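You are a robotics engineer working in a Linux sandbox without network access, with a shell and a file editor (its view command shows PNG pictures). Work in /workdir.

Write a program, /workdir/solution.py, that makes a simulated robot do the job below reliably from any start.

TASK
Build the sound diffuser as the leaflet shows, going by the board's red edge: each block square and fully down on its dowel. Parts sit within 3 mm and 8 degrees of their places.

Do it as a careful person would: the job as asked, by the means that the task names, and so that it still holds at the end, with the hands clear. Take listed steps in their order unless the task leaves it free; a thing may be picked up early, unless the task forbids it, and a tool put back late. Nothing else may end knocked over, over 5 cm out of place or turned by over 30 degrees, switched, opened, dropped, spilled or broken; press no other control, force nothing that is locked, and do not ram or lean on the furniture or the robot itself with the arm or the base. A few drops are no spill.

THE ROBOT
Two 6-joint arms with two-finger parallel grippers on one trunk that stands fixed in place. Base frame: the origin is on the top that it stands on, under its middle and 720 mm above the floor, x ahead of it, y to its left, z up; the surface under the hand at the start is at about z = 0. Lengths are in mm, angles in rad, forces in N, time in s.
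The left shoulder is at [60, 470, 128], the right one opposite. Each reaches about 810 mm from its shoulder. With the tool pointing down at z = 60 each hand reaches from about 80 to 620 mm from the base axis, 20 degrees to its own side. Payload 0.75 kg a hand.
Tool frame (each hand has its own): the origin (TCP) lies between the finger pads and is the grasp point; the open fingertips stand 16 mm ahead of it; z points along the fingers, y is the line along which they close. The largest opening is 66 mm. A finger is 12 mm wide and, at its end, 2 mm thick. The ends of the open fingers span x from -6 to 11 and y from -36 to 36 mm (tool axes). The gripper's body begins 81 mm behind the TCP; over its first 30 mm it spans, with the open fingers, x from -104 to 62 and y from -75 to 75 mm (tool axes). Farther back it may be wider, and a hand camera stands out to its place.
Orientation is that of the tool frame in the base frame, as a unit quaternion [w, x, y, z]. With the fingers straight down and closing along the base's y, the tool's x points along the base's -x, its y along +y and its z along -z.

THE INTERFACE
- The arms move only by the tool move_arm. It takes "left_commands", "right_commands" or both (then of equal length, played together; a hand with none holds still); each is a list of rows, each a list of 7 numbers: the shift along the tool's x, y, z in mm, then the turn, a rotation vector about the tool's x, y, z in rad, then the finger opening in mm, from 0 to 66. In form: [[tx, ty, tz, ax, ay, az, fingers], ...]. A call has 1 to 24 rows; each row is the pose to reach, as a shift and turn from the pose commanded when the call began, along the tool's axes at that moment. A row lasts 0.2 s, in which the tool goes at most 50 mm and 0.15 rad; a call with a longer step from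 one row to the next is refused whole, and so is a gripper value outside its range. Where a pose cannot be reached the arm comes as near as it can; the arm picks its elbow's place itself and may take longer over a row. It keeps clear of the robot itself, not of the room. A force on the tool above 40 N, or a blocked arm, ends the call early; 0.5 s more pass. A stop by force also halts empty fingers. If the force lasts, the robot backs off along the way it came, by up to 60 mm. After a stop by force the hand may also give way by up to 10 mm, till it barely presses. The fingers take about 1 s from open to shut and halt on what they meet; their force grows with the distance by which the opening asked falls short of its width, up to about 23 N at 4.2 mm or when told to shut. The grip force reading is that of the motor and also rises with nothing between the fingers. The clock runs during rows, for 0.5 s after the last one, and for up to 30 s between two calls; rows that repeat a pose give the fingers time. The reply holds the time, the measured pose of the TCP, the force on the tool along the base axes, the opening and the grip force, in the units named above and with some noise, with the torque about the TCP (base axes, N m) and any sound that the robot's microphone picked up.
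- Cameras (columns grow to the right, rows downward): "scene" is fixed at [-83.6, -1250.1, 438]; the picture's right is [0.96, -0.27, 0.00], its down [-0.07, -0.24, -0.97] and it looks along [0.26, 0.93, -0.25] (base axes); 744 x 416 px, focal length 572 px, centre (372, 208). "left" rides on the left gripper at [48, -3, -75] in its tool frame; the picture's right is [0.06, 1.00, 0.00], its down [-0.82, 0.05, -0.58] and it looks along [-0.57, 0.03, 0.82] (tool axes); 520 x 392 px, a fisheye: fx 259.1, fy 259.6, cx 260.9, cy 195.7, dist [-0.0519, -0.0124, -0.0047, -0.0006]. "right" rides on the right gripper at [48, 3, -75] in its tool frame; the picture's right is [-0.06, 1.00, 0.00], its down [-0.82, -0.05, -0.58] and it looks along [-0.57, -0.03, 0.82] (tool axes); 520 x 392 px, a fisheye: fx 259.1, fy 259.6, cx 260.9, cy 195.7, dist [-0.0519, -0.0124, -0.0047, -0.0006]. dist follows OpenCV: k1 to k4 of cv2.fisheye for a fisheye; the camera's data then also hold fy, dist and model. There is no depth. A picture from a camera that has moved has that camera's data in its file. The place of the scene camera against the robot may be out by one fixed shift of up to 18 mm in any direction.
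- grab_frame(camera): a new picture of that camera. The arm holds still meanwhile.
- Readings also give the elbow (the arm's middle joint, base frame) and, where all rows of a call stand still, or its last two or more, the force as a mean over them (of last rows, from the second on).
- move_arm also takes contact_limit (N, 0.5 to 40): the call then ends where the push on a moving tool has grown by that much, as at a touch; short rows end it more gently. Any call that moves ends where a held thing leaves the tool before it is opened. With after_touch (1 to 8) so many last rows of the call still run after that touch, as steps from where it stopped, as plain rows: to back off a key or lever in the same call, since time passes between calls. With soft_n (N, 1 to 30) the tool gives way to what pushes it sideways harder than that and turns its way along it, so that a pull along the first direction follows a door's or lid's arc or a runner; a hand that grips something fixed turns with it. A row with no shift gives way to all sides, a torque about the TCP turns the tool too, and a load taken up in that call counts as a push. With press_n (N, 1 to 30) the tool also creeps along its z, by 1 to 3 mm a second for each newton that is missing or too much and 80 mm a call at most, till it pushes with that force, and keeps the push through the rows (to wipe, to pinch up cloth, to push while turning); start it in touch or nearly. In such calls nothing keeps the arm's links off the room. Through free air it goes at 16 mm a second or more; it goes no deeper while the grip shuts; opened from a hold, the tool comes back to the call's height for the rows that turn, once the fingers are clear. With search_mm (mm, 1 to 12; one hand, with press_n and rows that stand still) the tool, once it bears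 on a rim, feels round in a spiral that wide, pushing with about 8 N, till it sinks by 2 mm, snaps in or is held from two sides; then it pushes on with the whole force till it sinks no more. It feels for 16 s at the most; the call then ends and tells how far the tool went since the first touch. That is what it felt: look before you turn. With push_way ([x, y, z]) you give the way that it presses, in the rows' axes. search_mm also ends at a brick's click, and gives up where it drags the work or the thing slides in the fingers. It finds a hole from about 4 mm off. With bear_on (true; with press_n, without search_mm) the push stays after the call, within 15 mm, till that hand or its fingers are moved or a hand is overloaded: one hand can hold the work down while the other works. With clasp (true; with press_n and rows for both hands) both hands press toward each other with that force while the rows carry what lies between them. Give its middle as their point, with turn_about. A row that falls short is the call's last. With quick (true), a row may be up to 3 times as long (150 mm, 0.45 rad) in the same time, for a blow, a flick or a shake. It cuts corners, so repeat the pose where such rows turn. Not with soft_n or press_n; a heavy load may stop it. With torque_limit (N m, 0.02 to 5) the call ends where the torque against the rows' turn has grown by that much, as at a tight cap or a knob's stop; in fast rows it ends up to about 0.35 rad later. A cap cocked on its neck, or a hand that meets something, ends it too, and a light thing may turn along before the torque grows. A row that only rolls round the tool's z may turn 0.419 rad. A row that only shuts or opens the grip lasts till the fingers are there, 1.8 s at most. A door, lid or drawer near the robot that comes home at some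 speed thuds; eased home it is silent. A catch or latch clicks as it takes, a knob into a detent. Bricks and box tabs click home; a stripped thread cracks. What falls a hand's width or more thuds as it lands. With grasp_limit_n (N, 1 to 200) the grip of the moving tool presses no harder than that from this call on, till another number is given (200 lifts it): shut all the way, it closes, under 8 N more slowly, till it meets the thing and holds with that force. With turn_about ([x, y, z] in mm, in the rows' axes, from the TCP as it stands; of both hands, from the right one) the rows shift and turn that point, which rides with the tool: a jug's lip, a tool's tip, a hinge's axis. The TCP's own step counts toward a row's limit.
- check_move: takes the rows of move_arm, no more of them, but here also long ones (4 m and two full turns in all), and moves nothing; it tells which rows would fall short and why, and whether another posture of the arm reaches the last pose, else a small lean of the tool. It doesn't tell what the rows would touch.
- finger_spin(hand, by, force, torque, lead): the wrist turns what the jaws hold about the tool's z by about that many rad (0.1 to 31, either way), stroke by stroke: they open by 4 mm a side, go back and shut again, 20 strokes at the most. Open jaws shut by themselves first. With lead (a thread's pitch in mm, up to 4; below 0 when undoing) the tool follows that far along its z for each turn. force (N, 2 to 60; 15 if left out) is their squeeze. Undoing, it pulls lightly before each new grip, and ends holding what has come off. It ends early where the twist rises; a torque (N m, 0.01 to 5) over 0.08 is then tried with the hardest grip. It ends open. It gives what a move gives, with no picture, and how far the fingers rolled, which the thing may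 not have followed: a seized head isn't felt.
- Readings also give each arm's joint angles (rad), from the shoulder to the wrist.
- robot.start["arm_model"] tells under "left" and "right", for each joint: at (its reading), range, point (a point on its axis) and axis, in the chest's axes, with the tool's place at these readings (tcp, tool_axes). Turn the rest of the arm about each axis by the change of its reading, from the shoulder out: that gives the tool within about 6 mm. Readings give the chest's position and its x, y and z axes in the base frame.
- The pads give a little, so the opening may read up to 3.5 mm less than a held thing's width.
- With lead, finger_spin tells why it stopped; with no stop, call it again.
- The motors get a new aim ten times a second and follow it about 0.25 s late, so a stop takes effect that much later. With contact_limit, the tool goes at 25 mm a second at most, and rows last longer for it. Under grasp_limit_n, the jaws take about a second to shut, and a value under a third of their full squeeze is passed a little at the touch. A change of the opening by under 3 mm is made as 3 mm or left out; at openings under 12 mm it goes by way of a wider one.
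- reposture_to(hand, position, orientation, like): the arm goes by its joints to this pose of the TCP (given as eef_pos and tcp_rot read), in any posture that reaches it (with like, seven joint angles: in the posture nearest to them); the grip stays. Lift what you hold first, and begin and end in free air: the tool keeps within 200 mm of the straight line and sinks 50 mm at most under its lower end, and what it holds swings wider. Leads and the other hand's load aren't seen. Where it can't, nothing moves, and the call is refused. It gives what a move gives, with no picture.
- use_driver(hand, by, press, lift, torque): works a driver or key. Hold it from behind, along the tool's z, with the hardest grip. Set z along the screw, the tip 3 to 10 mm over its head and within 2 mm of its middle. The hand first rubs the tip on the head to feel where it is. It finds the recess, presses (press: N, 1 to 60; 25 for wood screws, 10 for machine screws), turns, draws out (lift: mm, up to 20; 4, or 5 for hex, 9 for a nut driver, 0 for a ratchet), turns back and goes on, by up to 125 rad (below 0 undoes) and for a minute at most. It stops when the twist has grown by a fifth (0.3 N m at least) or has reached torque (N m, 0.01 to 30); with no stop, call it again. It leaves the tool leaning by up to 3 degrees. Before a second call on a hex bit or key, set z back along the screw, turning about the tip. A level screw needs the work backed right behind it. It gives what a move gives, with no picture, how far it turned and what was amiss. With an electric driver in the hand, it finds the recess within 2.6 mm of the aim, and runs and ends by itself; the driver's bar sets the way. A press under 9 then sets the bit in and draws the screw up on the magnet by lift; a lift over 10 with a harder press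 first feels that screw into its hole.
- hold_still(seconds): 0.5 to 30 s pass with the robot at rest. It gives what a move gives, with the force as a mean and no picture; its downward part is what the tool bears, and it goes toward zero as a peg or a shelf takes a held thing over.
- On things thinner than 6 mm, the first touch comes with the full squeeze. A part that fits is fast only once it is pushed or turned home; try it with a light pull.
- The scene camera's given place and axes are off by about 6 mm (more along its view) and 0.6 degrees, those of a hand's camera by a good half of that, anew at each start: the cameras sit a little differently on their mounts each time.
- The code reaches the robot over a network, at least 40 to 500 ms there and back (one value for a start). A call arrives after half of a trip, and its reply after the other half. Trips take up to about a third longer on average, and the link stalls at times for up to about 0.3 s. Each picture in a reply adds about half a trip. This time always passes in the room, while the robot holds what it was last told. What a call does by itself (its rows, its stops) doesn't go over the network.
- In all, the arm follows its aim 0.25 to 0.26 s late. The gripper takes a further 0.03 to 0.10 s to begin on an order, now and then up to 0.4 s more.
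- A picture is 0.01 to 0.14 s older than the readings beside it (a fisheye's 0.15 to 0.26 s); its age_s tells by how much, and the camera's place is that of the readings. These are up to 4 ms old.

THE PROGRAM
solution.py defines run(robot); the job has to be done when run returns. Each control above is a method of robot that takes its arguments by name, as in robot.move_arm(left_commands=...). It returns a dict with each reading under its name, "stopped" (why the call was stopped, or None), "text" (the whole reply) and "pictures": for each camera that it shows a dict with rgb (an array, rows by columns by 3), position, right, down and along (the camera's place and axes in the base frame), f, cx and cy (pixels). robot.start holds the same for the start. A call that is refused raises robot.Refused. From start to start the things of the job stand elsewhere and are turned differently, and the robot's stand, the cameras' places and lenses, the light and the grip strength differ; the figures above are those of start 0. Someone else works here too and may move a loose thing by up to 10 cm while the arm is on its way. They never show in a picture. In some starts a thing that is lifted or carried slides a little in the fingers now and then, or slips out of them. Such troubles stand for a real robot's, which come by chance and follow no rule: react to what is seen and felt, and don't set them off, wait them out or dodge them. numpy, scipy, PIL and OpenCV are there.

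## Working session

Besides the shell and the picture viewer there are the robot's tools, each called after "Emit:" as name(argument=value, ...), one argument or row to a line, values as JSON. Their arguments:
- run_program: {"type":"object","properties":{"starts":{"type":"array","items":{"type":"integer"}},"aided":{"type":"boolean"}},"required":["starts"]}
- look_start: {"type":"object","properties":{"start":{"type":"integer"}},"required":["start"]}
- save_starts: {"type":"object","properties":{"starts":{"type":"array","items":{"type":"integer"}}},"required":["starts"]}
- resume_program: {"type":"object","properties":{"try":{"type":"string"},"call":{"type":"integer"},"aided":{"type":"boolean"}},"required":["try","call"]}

Start 0 reads:
t: 0.0
left_eef_pos: [351.9, 27.6, 212.7]
left_tcp_rot: [-0.006, 0.003, 1.0, 0.01]
left_contact_force: [-0.9, 0.5, -0.5]
left_ft_torque: [-0.03, -0.02, 0.0]
left_grip_width: 66.0
left_finger_force: 0.1
left_joint angles: [0.988, 0.857, 0.0, 0.255, 0.0, 2.053, 0.981]
left_elbow: [206.0, 248.0, 279.0]
right_eef_pos: [296.9, -193.3, 293.5]
right_tcp_rot: [-0.007, -0.002, 1.0, -0.007]
right_contact_force: [-0.6, 0.5, 0.1]
right_ft_torque: [-0.04, -0.02, 0.01]
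right_grip_width: 66.0
right_finger_force: 0.0
right_joint angles: [0.862, 0.056, 0.0, 1.285, 0.002, 1.822, 0.859]
right_elbow: [110.1, -412.1, 424.1]
chest position: [-0.1, 0.0, 128.0]
chest axes: [[1.0, 0.0004, 0.0], [-0.0004, 1.0, 0.0], [0.0, 0.0, 1.0]]
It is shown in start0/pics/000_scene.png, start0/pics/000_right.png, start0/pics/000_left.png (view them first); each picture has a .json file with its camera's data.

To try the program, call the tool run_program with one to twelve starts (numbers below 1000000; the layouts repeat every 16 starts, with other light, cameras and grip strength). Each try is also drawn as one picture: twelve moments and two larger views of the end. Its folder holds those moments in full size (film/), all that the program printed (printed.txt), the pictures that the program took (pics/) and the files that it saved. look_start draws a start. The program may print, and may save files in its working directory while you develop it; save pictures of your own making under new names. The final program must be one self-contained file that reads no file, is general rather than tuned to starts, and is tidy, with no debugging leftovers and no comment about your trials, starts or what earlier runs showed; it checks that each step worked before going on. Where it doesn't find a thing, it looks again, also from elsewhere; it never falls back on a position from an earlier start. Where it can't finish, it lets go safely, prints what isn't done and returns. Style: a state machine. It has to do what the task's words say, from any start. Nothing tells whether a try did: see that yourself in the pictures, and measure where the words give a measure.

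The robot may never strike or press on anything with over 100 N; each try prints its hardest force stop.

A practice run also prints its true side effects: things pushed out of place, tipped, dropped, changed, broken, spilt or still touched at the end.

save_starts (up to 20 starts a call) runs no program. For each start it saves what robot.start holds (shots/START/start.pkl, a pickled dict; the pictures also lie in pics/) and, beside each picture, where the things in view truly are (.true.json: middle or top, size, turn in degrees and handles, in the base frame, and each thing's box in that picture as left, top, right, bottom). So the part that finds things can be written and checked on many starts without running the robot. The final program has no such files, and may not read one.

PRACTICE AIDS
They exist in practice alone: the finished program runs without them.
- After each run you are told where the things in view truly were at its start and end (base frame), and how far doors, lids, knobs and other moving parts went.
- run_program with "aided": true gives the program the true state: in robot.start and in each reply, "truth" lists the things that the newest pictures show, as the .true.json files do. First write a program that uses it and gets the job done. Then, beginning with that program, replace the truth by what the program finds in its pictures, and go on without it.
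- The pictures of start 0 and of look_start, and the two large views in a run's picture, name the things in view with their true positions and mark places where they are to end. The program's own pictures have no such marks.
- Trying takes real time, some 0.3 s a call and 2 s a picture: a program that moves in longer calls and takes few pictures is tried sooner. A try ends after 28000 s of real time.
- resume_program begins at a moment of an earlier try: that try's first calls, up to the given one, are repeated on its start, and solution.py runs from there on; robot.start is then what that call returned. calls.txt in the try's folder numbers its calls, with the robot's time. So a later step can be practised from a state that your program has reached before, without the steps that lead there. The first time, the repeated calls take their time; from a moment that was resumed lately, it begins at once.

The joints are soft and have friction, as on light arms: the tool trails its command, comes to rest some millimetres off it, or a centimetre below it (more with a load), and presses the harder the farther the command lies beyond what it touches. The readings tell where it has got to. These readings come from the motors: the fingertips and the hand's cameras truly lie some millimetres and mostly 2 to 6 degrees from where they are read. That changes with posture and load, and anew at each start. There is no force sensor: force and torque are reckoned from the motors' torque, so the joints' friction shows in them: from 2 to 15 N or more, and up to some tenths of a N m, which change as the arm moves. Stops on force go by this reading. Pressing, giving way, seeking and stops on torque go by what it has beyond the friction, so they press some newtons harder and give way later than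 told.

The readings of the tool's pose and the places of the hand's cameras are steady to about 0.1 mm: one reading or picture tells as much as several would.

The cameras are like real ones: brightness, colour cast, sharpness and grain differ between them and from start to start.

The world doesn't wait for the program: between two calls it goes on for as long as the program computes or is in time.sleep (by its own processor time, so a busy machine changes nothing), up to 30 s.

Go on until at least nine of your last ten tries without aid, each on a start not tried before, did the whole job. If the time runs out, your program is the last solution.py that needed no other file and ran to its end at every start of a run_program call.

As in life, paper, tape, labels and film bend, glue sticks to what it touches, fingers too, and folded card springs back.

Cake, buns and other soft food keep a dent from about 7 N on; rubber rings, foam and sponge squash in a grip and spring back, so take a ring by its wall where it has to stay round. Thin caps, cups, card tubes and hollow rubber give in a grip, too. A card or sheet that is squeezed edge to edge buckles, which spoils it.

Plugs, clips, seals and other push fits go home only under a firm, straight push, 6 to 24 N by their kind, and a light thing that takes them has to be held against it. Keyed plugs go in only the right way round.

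```bash
cd /workdir && ls -laR . | head -50 && cat start0/pics/*.json; nproc; free -g; python3 -c "import cv2, scipy, numpy; print(cv2.__version__, scipy.__version__, numpy.__version__)"
```

```text
.:
total 16
drwxr-xr-x  4 agent agent 4096 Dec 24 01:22 .
drwxr-xr-x 22 root  root  4096 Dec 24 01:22 ..
drwxr-xr-x  2 agent agent 4096 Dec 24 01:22 pics
drwxr-xr-x  3 agent agent 4096 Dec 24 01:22 start0

./pics:
total 8
drwxr-xr-x 2 agent agent 4096 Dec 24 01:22 .
drwxr-xr-x 4 agent agent 4096 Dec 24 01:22 ..

./start0:
total 12
drwxr-xr-x 3 agent agent 4096 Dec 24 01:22 .
drwxr-xr-x 4 agent agent 4096 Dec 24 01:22 ..
drwxr-xr-x 2 agent agent 4096 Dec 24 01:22 pics

./start0/pics:
total 1080
drwxr-xr-x 2 agent agent   4096 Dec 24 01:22 .
drwxr-xr-x 3 agent agent   4096 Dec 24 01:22 ..
-rw-r--r-- 1 agent agent    273 Jan  1  1970 000_left.json
-rw-r--r-- 1 agent agent 305519 Jan  1  1970 000_left.png
-rw-r--r-- 1 agent agent    276 Jan  1  1970 000_right.json
-rw-r--r-- 1 agent agent 322195 Jan  1  1970 000_right.png
-rw-r--r-- 1 agent agent    195 Jan  1  1970 000_scene.json
-rw-r--r-- 1 agent agent 452583 Jan  1  1970 000_scene.png
{"position": [304.7, 22.9, 287.8], "right": [-0.0534, 0.9984, 0.0188], "down": [0.8241, 0.0335, 0.5654], "along": [0.5638, 0.0456, -0.8247], "f": 259.1, "cx": 260.9, "cy": 195.7, "fy": 259.6, "dist": [-0.0519, -0.0124, -0.0047, -0.0006], "model": "fisheye", "age_s": 0.225}{"position": [249.8, -189.5, 368.8], "right": [0.0571, 0.9983, -0.0152], "down": [0.8248, -0.0386, 0.564], "along": [0.5625, -0.0447, -0.8256], "f": 259.1, "cx": 260.9, "cy": 195.7, "fy": 259.6, "dist": [-0.0519, -0.0124, -0.0047, -0.0006], "model": "fisheye", "age_s": 0.186}{"position": [-83.6, -1250.1, 438.0], "right": [0.963, -0.2696, 0.0], "down": [-0.0679, -0.2426, -0.9677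], "along": [0.2609, 0.9319, -0.252], "f": 571.5, "cx": 372.0, "cy": 208.0, "age_s": 0.037}2
               total        used        free      shared  buff/cache   available
Mem:               3           0           3           0           0           3
Swap:              0           0           0
4.12.0 1.16.1 2.3.5
```

View /workdir/start0/pics/000_scene.png

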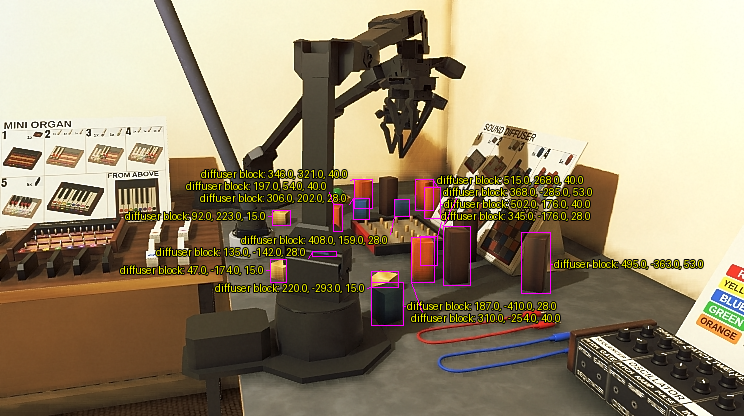

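View /workdir/start0/pics/000_right.png

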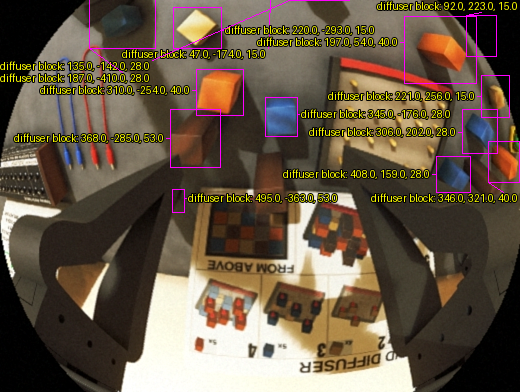

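View /workdir/start0/pics/000_left.png

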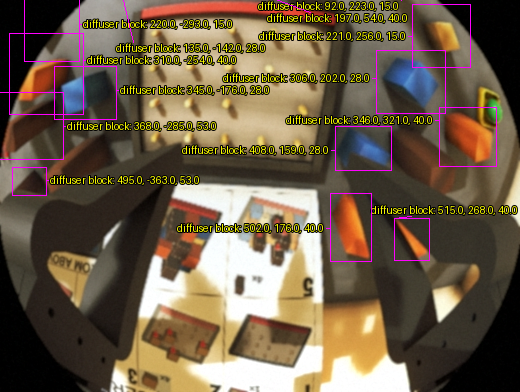

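Emit:
save_starts(
  starts=[0,1,2,3,4,5,6,7,8,9,10,11,12,13,14,15],
)

```text
shots/0: start.pkl, pics/000_scene.true.json, pics/000_right.true.json, pics/000_left.true.json
shots/1: start.pkl, pics/000_scene.true.json, pics/000_right.true.json, pics/000_left.true.json
shots/2: start.pkl, pics/000_scene.true.json, pics/000_right.true.json, pics/000_left.true.json
shots/3: start.pkl, pics/000_scene.true.json, pics/000_right.true.json, pics/000_left.true.json
shots/4: start.pkl, pics/000_scene.true.json, pics/000_right.true.json, pics/000_left.true.json
shots/5: start.pkl, pics/000_scene.true.json, pics/000_right.true.json, pics/000_left.true.json
shots/6: start.pkl, pics/000_scene.true.json, pics/000_right.true.json, pics/000_left.true.json
shots/7: start.pkl, pics/000_scene.true.json, pics/000_right.true.json, pics/000_left.true.json
shots/8: start.pkl, pics/000_scene.true.json, pics/000_right.true.json, pics/000_left.true.json
shots/9: start.pkl, pics/000_scene.true.json, pics/000_right.true.json, pics/000_left.true.json
shots/10: start.pkl, pics/000_scene.true.json, pics/000_right.true.json, pics/000_left.true.json
shots/11: start.pkl, pics/000_scene.true.json, pics/000_right.true.json, pics/000_left.true.json
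shots/12: start.pkl, pics/000_scene.true.json, pics/000_right.true.json, pics/000_left.true.json
shots/13: start.pkl, pics/000_scene.true.json, pics/000_right.true.json, pics/000_left.true.json
shots/14: start.pkl, pics/000_scene.true.json, pics/000_right.true.json, pics/000_left.true.json
shots/15: start.pkl, pics/000_scene.true.json, pics/000_right.true.json, pics/000_left.true.json
```

```bash
cd /workdir && ls -la shots/0 shots/0/pics; for c in scene left right; do echo; echo $c; cat shots/0/pics/000_$c.true.json; done; python3 -c "
import pickle
d=pickle.load(open('shots/0/start.pkl','rb'))
for k,v in d.items():
    if k=='pictures':
        for c,p in v.items():
            print(c,{a:(b if a!='rgb' else b.shape) for a,b in p.items()})
    else: print(k,':',v)
"
```

```text
shots/0:
total 2120
drwxr-xr-x  3 agent agent    4096 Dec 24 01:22 .
drwxr-xr-x 18 agent agent    4096 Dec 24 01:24 ..
drwxr-xr-x  2 agent agent    4096 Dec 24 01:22 pics
-rw-r--r--  1 agent agent 2156440 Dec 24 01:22 start.pkl

shots/0/pics:
total 1092
drwxr-xr-x 2 agent agent   4096 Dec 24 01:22 .
drwxr-xr-x 3 agent agent   4096 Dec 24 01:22 ..
-rw-r--r-- 1 agent agent    273 Jan  1  1970 000_left.json
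-rw-r--r-- 1 agent agent 296717 Jan  1  1970 000_left.png
-rw-r--r-- 1 agent agent   2661 Jan  1  1970 000_left.true.json
-rw-r--r-- 1 agent agent    276 Jan  1  1970 000_right.json
-rw-r--r-- 1 agent agent 319800 Jan  1  1970 000_right.png
-rw-r--r-- 1 agent agent   2666 Jan  1  1970 000_right.true.json
-rw-r--r-- 1 agent agent    195 Jan  1  1970 000_scene.json
-rw-r--r-- 1 agent agent 459247 Jan  1  1970 000_scene.png
-rw-r--r-- 1 agent agent   2710 Jan  1  1970 000_scene.true.json

scene
{"time_s": 0.0, "things": [{"name": "diffuser block", "centre": [92.0, 223.0, 15.0], "size": [38.0, 38.0, 30.0], "yaw": 155.0, "tilt": 0, "foot_top_z": [0.0, 30.0], "box": [272, 210, 290, 225]}, {"name": "diffuser block", "centre": [47.0, -174.0, 15.0], "size": [38.0, 38.0, 30.0], "yaw": -54.0, "tilt": 0, "foot_top_z": [0.0, 30.0], "box": [270, 259, 286, 282]}, {"name": "diffuser block", "centre": [220.0, -293.0, 15.0], "size": [38.0, 38.0, 30.0], "yaw": 136.0, "tilt": 0, "foot_top_z": [0.0, 30.0], "box": [371, 271, 398, 287]}, {"name": "diffuser block", "centre": [221.0, 256.0, 15.0], "size": [38.0, 38.0, 30.0], "yaw": 32.0, "tilt": 0, "foot_top_z": [0.0, 30.0]}, {"name": "diffuser block", "centre": [345.0, -176.0, 28.0], "size": [38.0, 38.0, 55.0], "yaw": -82.0, "tilt": 0, "foot_top_z": [0.0, 55.0], "box": [420, 236, 437, 265]}, {"name": "diffuser block", "centre": [408.0, 159.0, 28.0], "size": [38.0, 38.0, 55.0], "yaw": -105.0, "tilt": 0, "foot_top_z": [0.0, 55.0], "box": [394, 199, 409, 216]}, {"name": "diffuser block", "centre": [306.0, 202.0, 28.0], "size": [38.0, 38.0, 55.0], "yaw": 64.0, "tilt": 0, "foot_top_z": [0.0, 55.0], "box": [353, 198, 369, 219]}, {"name": "diffuser block", "centre": [135.0, -142.0, 28.0], "size": [38.0, 38.0, 55.0], "yaw": -36.0, "tilt": 0, "foot_top_z":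 [0.0, 55.0], "box": [312, 251, 336, 256]}, {"name": "diffuser block", "centre": [187.0, -410.0, 28.0], "size": [38.0, 38.0, 55.0], "yaw": 110.0, "tilt": 0, "foot_top_z": [0.0, 55.0], "box": [371, 282, 403, 325]}, {"name": "diffuser block", "centre": [197.0, 54.0, 40.0], "size": [38.0, 38.0, 80.0], "yaw": -23.0, "tilt": 0, "foot_top_z": [0.0, 80.0], "box": [333, 204, 342, 231]}, {"name": "diffuser block", "centre": [346.0, 321.0, 40.0], "size": [38.0, 38.0, 80.0], "yaw": -69.0, "tilt": 0, "foot_top_z": [0.0, 80.0], "box": [354, 179, 372, 208]}, {"name": "diffuser block", "centre": [515.0, 268.0, 40.0], "size": [38.0, 38.0, 80.0], "yaw": -60.0, "tilt": 0, "foot_top_z": [0.0, 80.0], "box": [415, 179, 433, 210]}, {"name": "diffuser block", "centre": [310.0, -254.0, 40.0], "size": [38.0, 38.0, 80.0], "yaw": 78.0, "tilt": 0, "foot_top_z": [0.0, 80.0], "box": [411, 237, 434, 282]}, {"name": "diffuser block", "centre": [502.0, 176.0, 40.0], "size": [38.0, 38.0, 80.0], "yaw": -107.0, "tilt": 0, "foot_top_z": [0.0, 80.0], "box": [424, 187, 440, 218]}, {"name": "diffuser block", "centre": [495.0, -363.0, 53.0], "size": [38.0, 38.0, 105.0], "yaw": -134.0, "tilt": 0, "foot_top_z": [0.0, 105.0], "box": [521, 232, 550, 293]}, {"name": "diffuser block", "centre": [368.0, -285.0, 53.0], "size": [38.0, 38.0, 105.0], "yaw": -3.0, "tilt": 0, "foot_top_z": [0.0, 105.0], "box": [443, 226, 470, 285]}]}
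left
{"time_s": 0.0, "things": [{"name": "diffuser block", "centre": [92.0, 223.0, 15.0], "size": [38.0, 38.0, 30.0], "yaw": 155.0, "tilt": 0, "foot_top_z": [0.0, 30.0], "box": [405, -37, 435, -17]}, {"name": "diffuser block", "centre": [47.0, -174.0, 15.0], "size": [38.0, 38.0, 30.0], "yaw": -54.0, "tilt": 0, "foot_top_z": [0.0, 30.0]}, {"name": "diffuser block", "centre": [220.0, -293.0, 15.0], "size": [38.0, 38.0, 30.0], "yaw": 136.0, "tilt": 0, "foot_top_z": [0.0, 30.0], "box": [24, -7, 79, 61]}, {"name": "diffuser block", "centre": [221.0, 256.0, 15.0], "size": [38.0, 38.0, 30.0], "yaw": 32.0, "tilt": 0, "foot_top_z": [0.0, 30.0], "box": [412, 4, 470, 67]}, {"name": "diffuser block", "centre": [345.0, -176.0, 28.0], "size": [38.0, 38.0, 55.0], "yaw": -82.0, "tilt": 0, "foot_top_z": [0.0, 55.0], "box": [54, 66, 116, 119]}, {"name": "diffuser block", "centre": [408.0, 159.0, 28.0], "size": [38.0, 38.0, 55.0], "yaw": -105.0, "tilt": 0, "foot_top_z": [0.0, 55.0], "box": [335, 126, 391, 170]}, {"name": "diffuser block", "centre": [306.0, 202.0, 28.0], "size": [38.0, 38.0, 55.0], "yaw": 64.0, "tilt": 0, "foot_top_z": [0.0, 55.0], "box": [376, 50, 445, 113]}, {"name": "diffuser block", "centre": [135.0, -142.0, 28.0], "size": [38.0, 38.0, 55.0], "yaw": -36.0, "tilt": 0, "foot_top_z": [0.0, 55.0], "box": [116, -51, 150, -30]}, {"name": "diffuser block", "centre": [187.0, -410.0, 28.0], "size": [38.0, 38.0, 55.0], "yaw": 110.0, "tilt": 0, "foot_top_z": [0.0, 55.0]}, {"name": "diffuser block", "centre": [197.0, 54.0, 40.0], "size": [38.0, 38.0, 80.0], "yaw": -23.0, "tilt": 0, "foot_top_z": [0.0, 80.0], "box": [267, -70, 354, -4]}, {"name": "diffuser block", "centre": [346.0, 321.0, 40.0], "size": [38.0, 38.0, 80.0], "yaw": -69.0, "tilt": 0, "foot_top_z": [0.0, 80.0], "box": [439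, 107, 496, 166]}, {"name": "diffuser block", "centre": [515.0, 268.0, 40.0], "size": [38.0, 38.0, 80.0], "yaw": -60.0, "tilt": 0, "foot_top_z": [0.0, 80.0], "box": [394, 218, 429, 260]}, {"name": "diffuser block", "centre": [310.0, -254.0, 40.0], "size": [38.0, 38.0, 80.0], "yaw": 78.0, "tilt": 0, "foot_top_z": [0.0, 80.0], "box": [9, 33, 83, 114]}, {"name": "diffuser block", "centre": [502.0, 176.0, 40.0], "size": [38.0, 38.0, 80.0], "yaw": -107.0, "tilt": 0, "foot_top_z": [0.0, 80.0], "box": [330, 193, 371, 261]}, {"name": "diffuser block", "centre": [495.0, -363.0, 53.0], "size": [38.0, 38.0, 105.0], "yaw": -134.0, "tilt": 0, "foot_top_z": [0.0, 105.0], "box": [12, 167, 46, 195]}, {"name": "diffuser block", "centre": [368.0, -285.0, 53.0], "size": [38.0, 38.0, 105.0], "yaw": -3.0, "tilt": 0, "foot_top_z": [0.0, 105.0], "box": [-2, 92, 63, 159]}]}
right
{"time_s": 0.0, "things": [{"name": "diffuser block", "centre": [92.0, 223.0, 15.0], "size": [38.0, 38.0, 30.0], "yaw": 155.0, "tilt": 0, "foot_top_z": [0.0, 30.0], "box": [466, 15, 496, 56]}, {"name": "diffuser block", "centre": [47.0, -174.0, 15.0], "size": [38.0, 38.0, 30.0], "yaw": -54.0, "tilt": 0, "foot_top_z": [0.0, 30.0], "box": [272, -69, 318, -48]}, {"name": "diffuser block", "centre": [220.0, -293.0, 15.0], "size": [38.0, 38.0, 30.0], "yaw": 136.0, "tilt": 0, "foot_top_z": [0.0, 30.0], "box": [173, 7, 221, 48]}, {"name": "diffuser block", "centre": [221.0, 256.0, 15.0], "size": [38.0, 38.0, 30.0], "yaw": 32.0, "tilt": 0, "foot_top_z": [0.0, 30.0], "box": [481, 75, 509, 117]}, {"name": "diffuser block", "centre": [345.0, -176.0, 28.0], "size": [38.0, 38.0, 55.0], "yaw": -82.0, "tilt": 0, "foot_top_z": [0.0, 55.0], "box": [265, 97, 297, 136]}, {"name": "diffuser block", "centre": [408.0, 159.0, 28.0], "size":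 [38.0, 38.0, 55.0], "yaw": -105.0, "tilt": 0, "foot_top_z": [0.0, 55.0], "box": [436, 156, 470, 192]}, {"name": "diffuser block", "centre": [306.0, 202.0, 28.0], "size": [38.0, 38.0, 55.0], "yaw": 64.0, "tilt": 0, "foot_top_z": [0.0, 55.0], "box": [462, 109, 497, 153]}, {"name": "diffuser block", "centre": [135.0, -142.0, 28.0], "size": [38.0, 38.0, 55.0], "yaw": -36.0, "tilt": 0, "foot_top_z": [0.0, 55.0], "box": [289, -46, 349, 0]}, {"name": "diffuser block", "centre": [187.0, -410.0, 28.0], "size": [38.0, 38.0, 55.0], "yaw": 110.0, "tilt": 0, "foot_top_z": [0.0, 55.0], "box": [89, -7, 155, 48]}, {"name": "diffuser block", "centre": [197.0, 54.0, 40.0], "size": [38.0, 38.0, 80.0], "yaw": -23.0, "tilt": 0, "foot_top_z": [0.0, 80.0], "box": [404, 16, 476, 83]}, {"name": "diffuser block", "centre": [346.0, 321.0, 40.0], "size": [38.0, 38.0, 80.0], "yaw": -69.0, "tilt": 0, "foot_top_z": [0.0, 80.0], "box": [488, 141, 519, 182]}, {"name": "diffuser block", "centre": [515.0, 268.0, 40.0], "size": [38.0, 38.0, 80.0], "yaw": -60.0, "tilt": 0, "foot_top_z": [0.0, 80.0]}, {"name": "diffuser block", "centre": [310.0, -254.0, 40.0], "size": [38.0, 38.0, 80.0], "yaw": 78.0, "tilt": 0, "foot_top_z": [0.0, 80.0], "box": [196, 69, 243, 115]}, {"name": "diffuser block", "centre": [502.0, 176.0, 40.0], "size": [38.0, 38.0, 80.0], "yaw": -107.0, "tilt": 0, "foot_top_z": [0.0, 80.0]}, {"name": "diffuser block", "centre": [495.0, -363.0, 53.0], "size": [38.0, 38.0, 105.0], "yaw": -134.0, "tilt": 0, "foot_top_z": [0.0, 105.0], "box": [172, 189, 184, 212]}, {"name": "diffuser block", "centre": [368.0, -285.0, 53.0], "size": [38.0, 38.0, 105.0], "yaw": -3.0, "tilt": 0, "foot_top_z": [0.0, 105.0], "box": [170, 109, 220, 167]}]}stopped : None
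text : t: 0.0
left_eef_pos: [351.9, 27.6, 212.7]
left_tcp_rot: [-0.006, 0.003, 1.0, 0.01]
left_contact_force: [-0.9, 0.5, -0.5]
left_ft_torque: [-0.03, -0.02, 0.0]
left_grip_width: 66.0
left_finger_force: 0.1
left_joint angles: [0.988, 0.857, 0.0, 0.255, 0.0, 2.053, 0.981]
left_elbow: [206.0, 248.0, 279.0]
right_eef_pos: [296.9, -193.3, 293.5]
right_tcp_rot: [-0.007, -0.002, 1.0, -0.007]
right_contact_force: [-0.6, 0.5, 0.1]
right_ft_torque: [-0.04, -0.02, 0.01]
right_grip_width: 66.0
right_finger_force: 0.0
right_joint angles: [0.862, 0.056, 0.0, 1.285, 0.002, 1.822, 0.859]
right_elbow: [110.1, -412.1, 424.1]
chest position: [-0.1, 0.0, 128.0]
chest axes: [[1.0, 0.0004, 0.0], [-0.0004, 1.0, 0.0], [0.0, 0.0, 1.0]]
t : 0.0
left_eef_pos : [351.9, 27.6, 212.7]
left_tcp_rot : [-0.006, 0.003, 1.0, 0.01]
left_contact_force : [-0.9, 0.5, -0.5]
left_ft_torque : [-0.03, -0.02, 0.0]
left_grip_width : 66.0
left_finger_force : 0.1
left_joint angles : [0.988, 0.857, 0.0, 0.255, 0.0, 2.053, 0.981]
left_elbow : [206.0, 248.0, 279.0]
right_eef_pos : [296.9, -193.3, 293.5]
right_tcp_rot : [-0.007, -0.002, 1.0, -0.007]
right_contact_force : [-0.6, 0.5, 0.1]
right_ft_torque : [-0.04, -0.02, 0.01]
right_grip_width : 66.0
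right_finger_force : 0.0
right_joint angles : [0.862, 0.056, 0.0, 1.285, 0.002, 1.822, 0.859]
right_elbow : [110.1, -412.1, 424.1]
chest position : [-0.1, 0.0, 128.0]
chest axes : [[1.0, 0.0004, 0.0], [-0.0004, 1.0, 0.0], [0.0, 0.0, 1.0]]
scene {'position': array([  -83.6, -1250.1,   438. ]), 'right': array([ 0.963 , -0.2696,  0.    ]), 'down': array([-0.0679, -0.2426, -0.9677]), 'along': array([ 0.2609,  0.9319, -0.252 ]), 'f': 571.5, 'cx': 372.0, 'cy': 208.0, 'age_s': 0.037, 'rgb': (416, 744, 3)}
right {'position': array([ 249.8, -189.5,  368.8]), 'right': array([ 0.0571,  0.9983, -0.0152]), 'down': array([ 0.8248, -0.0386,  0.564 ]), 'along': array([ 0.5625, -0.0447, -0.8256]), 'f': 259.1, 'cx': 260.9, 'cy': 195.7, 'fy': 259.6, 'dist': array([-0.0519, -0.0124, -0.0047, -0.0006]), 'model': 'fisheye', 'age_s': 0.186, 'rgb': (392, 520, 3)}
left {'position': array([304.7,  22.9, 287.8]), 'right': array([-0.0534,  0.9984,  0.0188]), 'down': array([0.8241, 0.0335, 0.5654]), 'along': array([ 0.5638,  0.0456, -0.8247]), 'f': 259.1, 'cx': 260.9, 'cy': 195.7, 'fy': 259.6, 'dist': array([-0.0519, -0.0124, -0.0047, -0.0006]), 'model': 'fisheye', 'age_s': 0.225, 'rgb': (392, 520, 3)}
arm_model : {'left': {'at': [0.98803, 0.85678, 0.0, 0.25482, -0.00017, 2.05251, 0.98105], 'range': [[-3.05433, 3.05433], [-1.81514, 1.22173], [0.0, 0.0], [0.03491, 3.10669], [-3.05433, 3.05433], [-1.8326, 2.19911], [-3.05433, 3.05433]], 'point': [[60.0, 470.0, -48.0], [60.0, 470.0, 0.0], [60.0, 470.0, 0.0], [206.2, 248.1, 151.5], [304.9, 98.5, 240.1], [354.3, 23.6, 284.4], [353.0, 25.6, 179.7]], 'axis': [[0.0, 0.0, -1.0], [0.8349, 0.5504, 0.0], [0.0, 0.0, 0.0], [0.8349, 0.5504, 0.0], [-0.4934, 0.7484, -0.4432], [0.8349, 0.5504, 0.0001], [0.0123, -0.0189, 0.9997]], 'slides': [False, False, False, False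, False, False, False], 'tcp': [351.9, 27.4, 84.7], 'tool_axes': [[-0.9999, 0.006, 0.0116], [0.0062, 0.9998, 0.0188], [-0.0115, 0.0189, -0.9998]]}, 'right': {'at': [0.86202, 0.05515, 0.0, 1.28421, 0.00157, 1.82177, 0.85888], 'range': [[-3.05433, 3.05433], [-1.81514, 1.22173], [0.0, 0.0], [0.03491, 3.10669], [-3.05433, 3.05433], [-1.8326, 2.19911], [-3.05433, 3.05433]], 'point': [[60.0, -470.0, -48.0], [60.0, -470.0, 0.0], [60.0, -470.0, 0.0], [109.5, -412.3, 296.3], [236.2, -264.5, 342.2], [299.5, -190.6, 365.1], [298.1, -192.0, 260.4]], 'axis': [[0.0, 0.0, 1.0], [-0.7592, 0.6509, 0.0], [0.0, 0.0, 0.0], [-0.7592, 0.6509, 0.0], [0.6335, 0.739, 0.2294], [-0.7594, 0.6506, 0.0015], [-0.0139, -0.0139, -0.9998]], 'slides': [False, False, False, False, False, False, False], 'tcp': [296.8, -193.4, 165.4], 'tool_axes': [[-0.9999, -0.0027, 0.0132], [-0.0028, 0.9999, -0.0138], [-0.0131, -0.0139, -0.9998]]}}
```

```bash
cd /workdir && mkdir -p v && cat > mont.py <<'E'
import cv2,sys,numpy as np
def mont(files,out,cols,scale=1.0):
    ims=[cv2.imread(f) if isinstance(f,str) else f for f in files]
    if scale!=1: ims=[cv2.resize(i,None,fx=scale,fy=scale,interpolation=cv2.INTER_CUBIC if scale>1 else cv2.INTER_AREA) for i in ims]
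    h=max(i.shape[0] for i in ims);w=max(i.shape[1] for i in ims)
    rows=(len(ims)+cols-1)//cols
    o=np.zeros((rows*h,cols*w,3),np.uint8)
    for k,i in enumerate(ims):
        o[k//cols*h:k//cols*h+i.shape[0],k%cols*w:k%cols*w+i.shape[1]]=i
    cv2.imwrite(out,o)
if __name__=='__main__':
    mont(sys.argv[4:],sys.argv[1],int(sys.argv[2]),float(sys.argv[3]))
E
python3 mont.py v/a.png 3 0.9 shots/{0,1,2,3,4,5,6,7,8}/pics/000_scene.png
python3 mont.py v/b.png 4 0.95 shots/{0..15}/pics/000_left.png
python3 mont.py v/c.png 4 0.95 shots/{0..15}/pics/000_right.png
```

```text
(no output)
```

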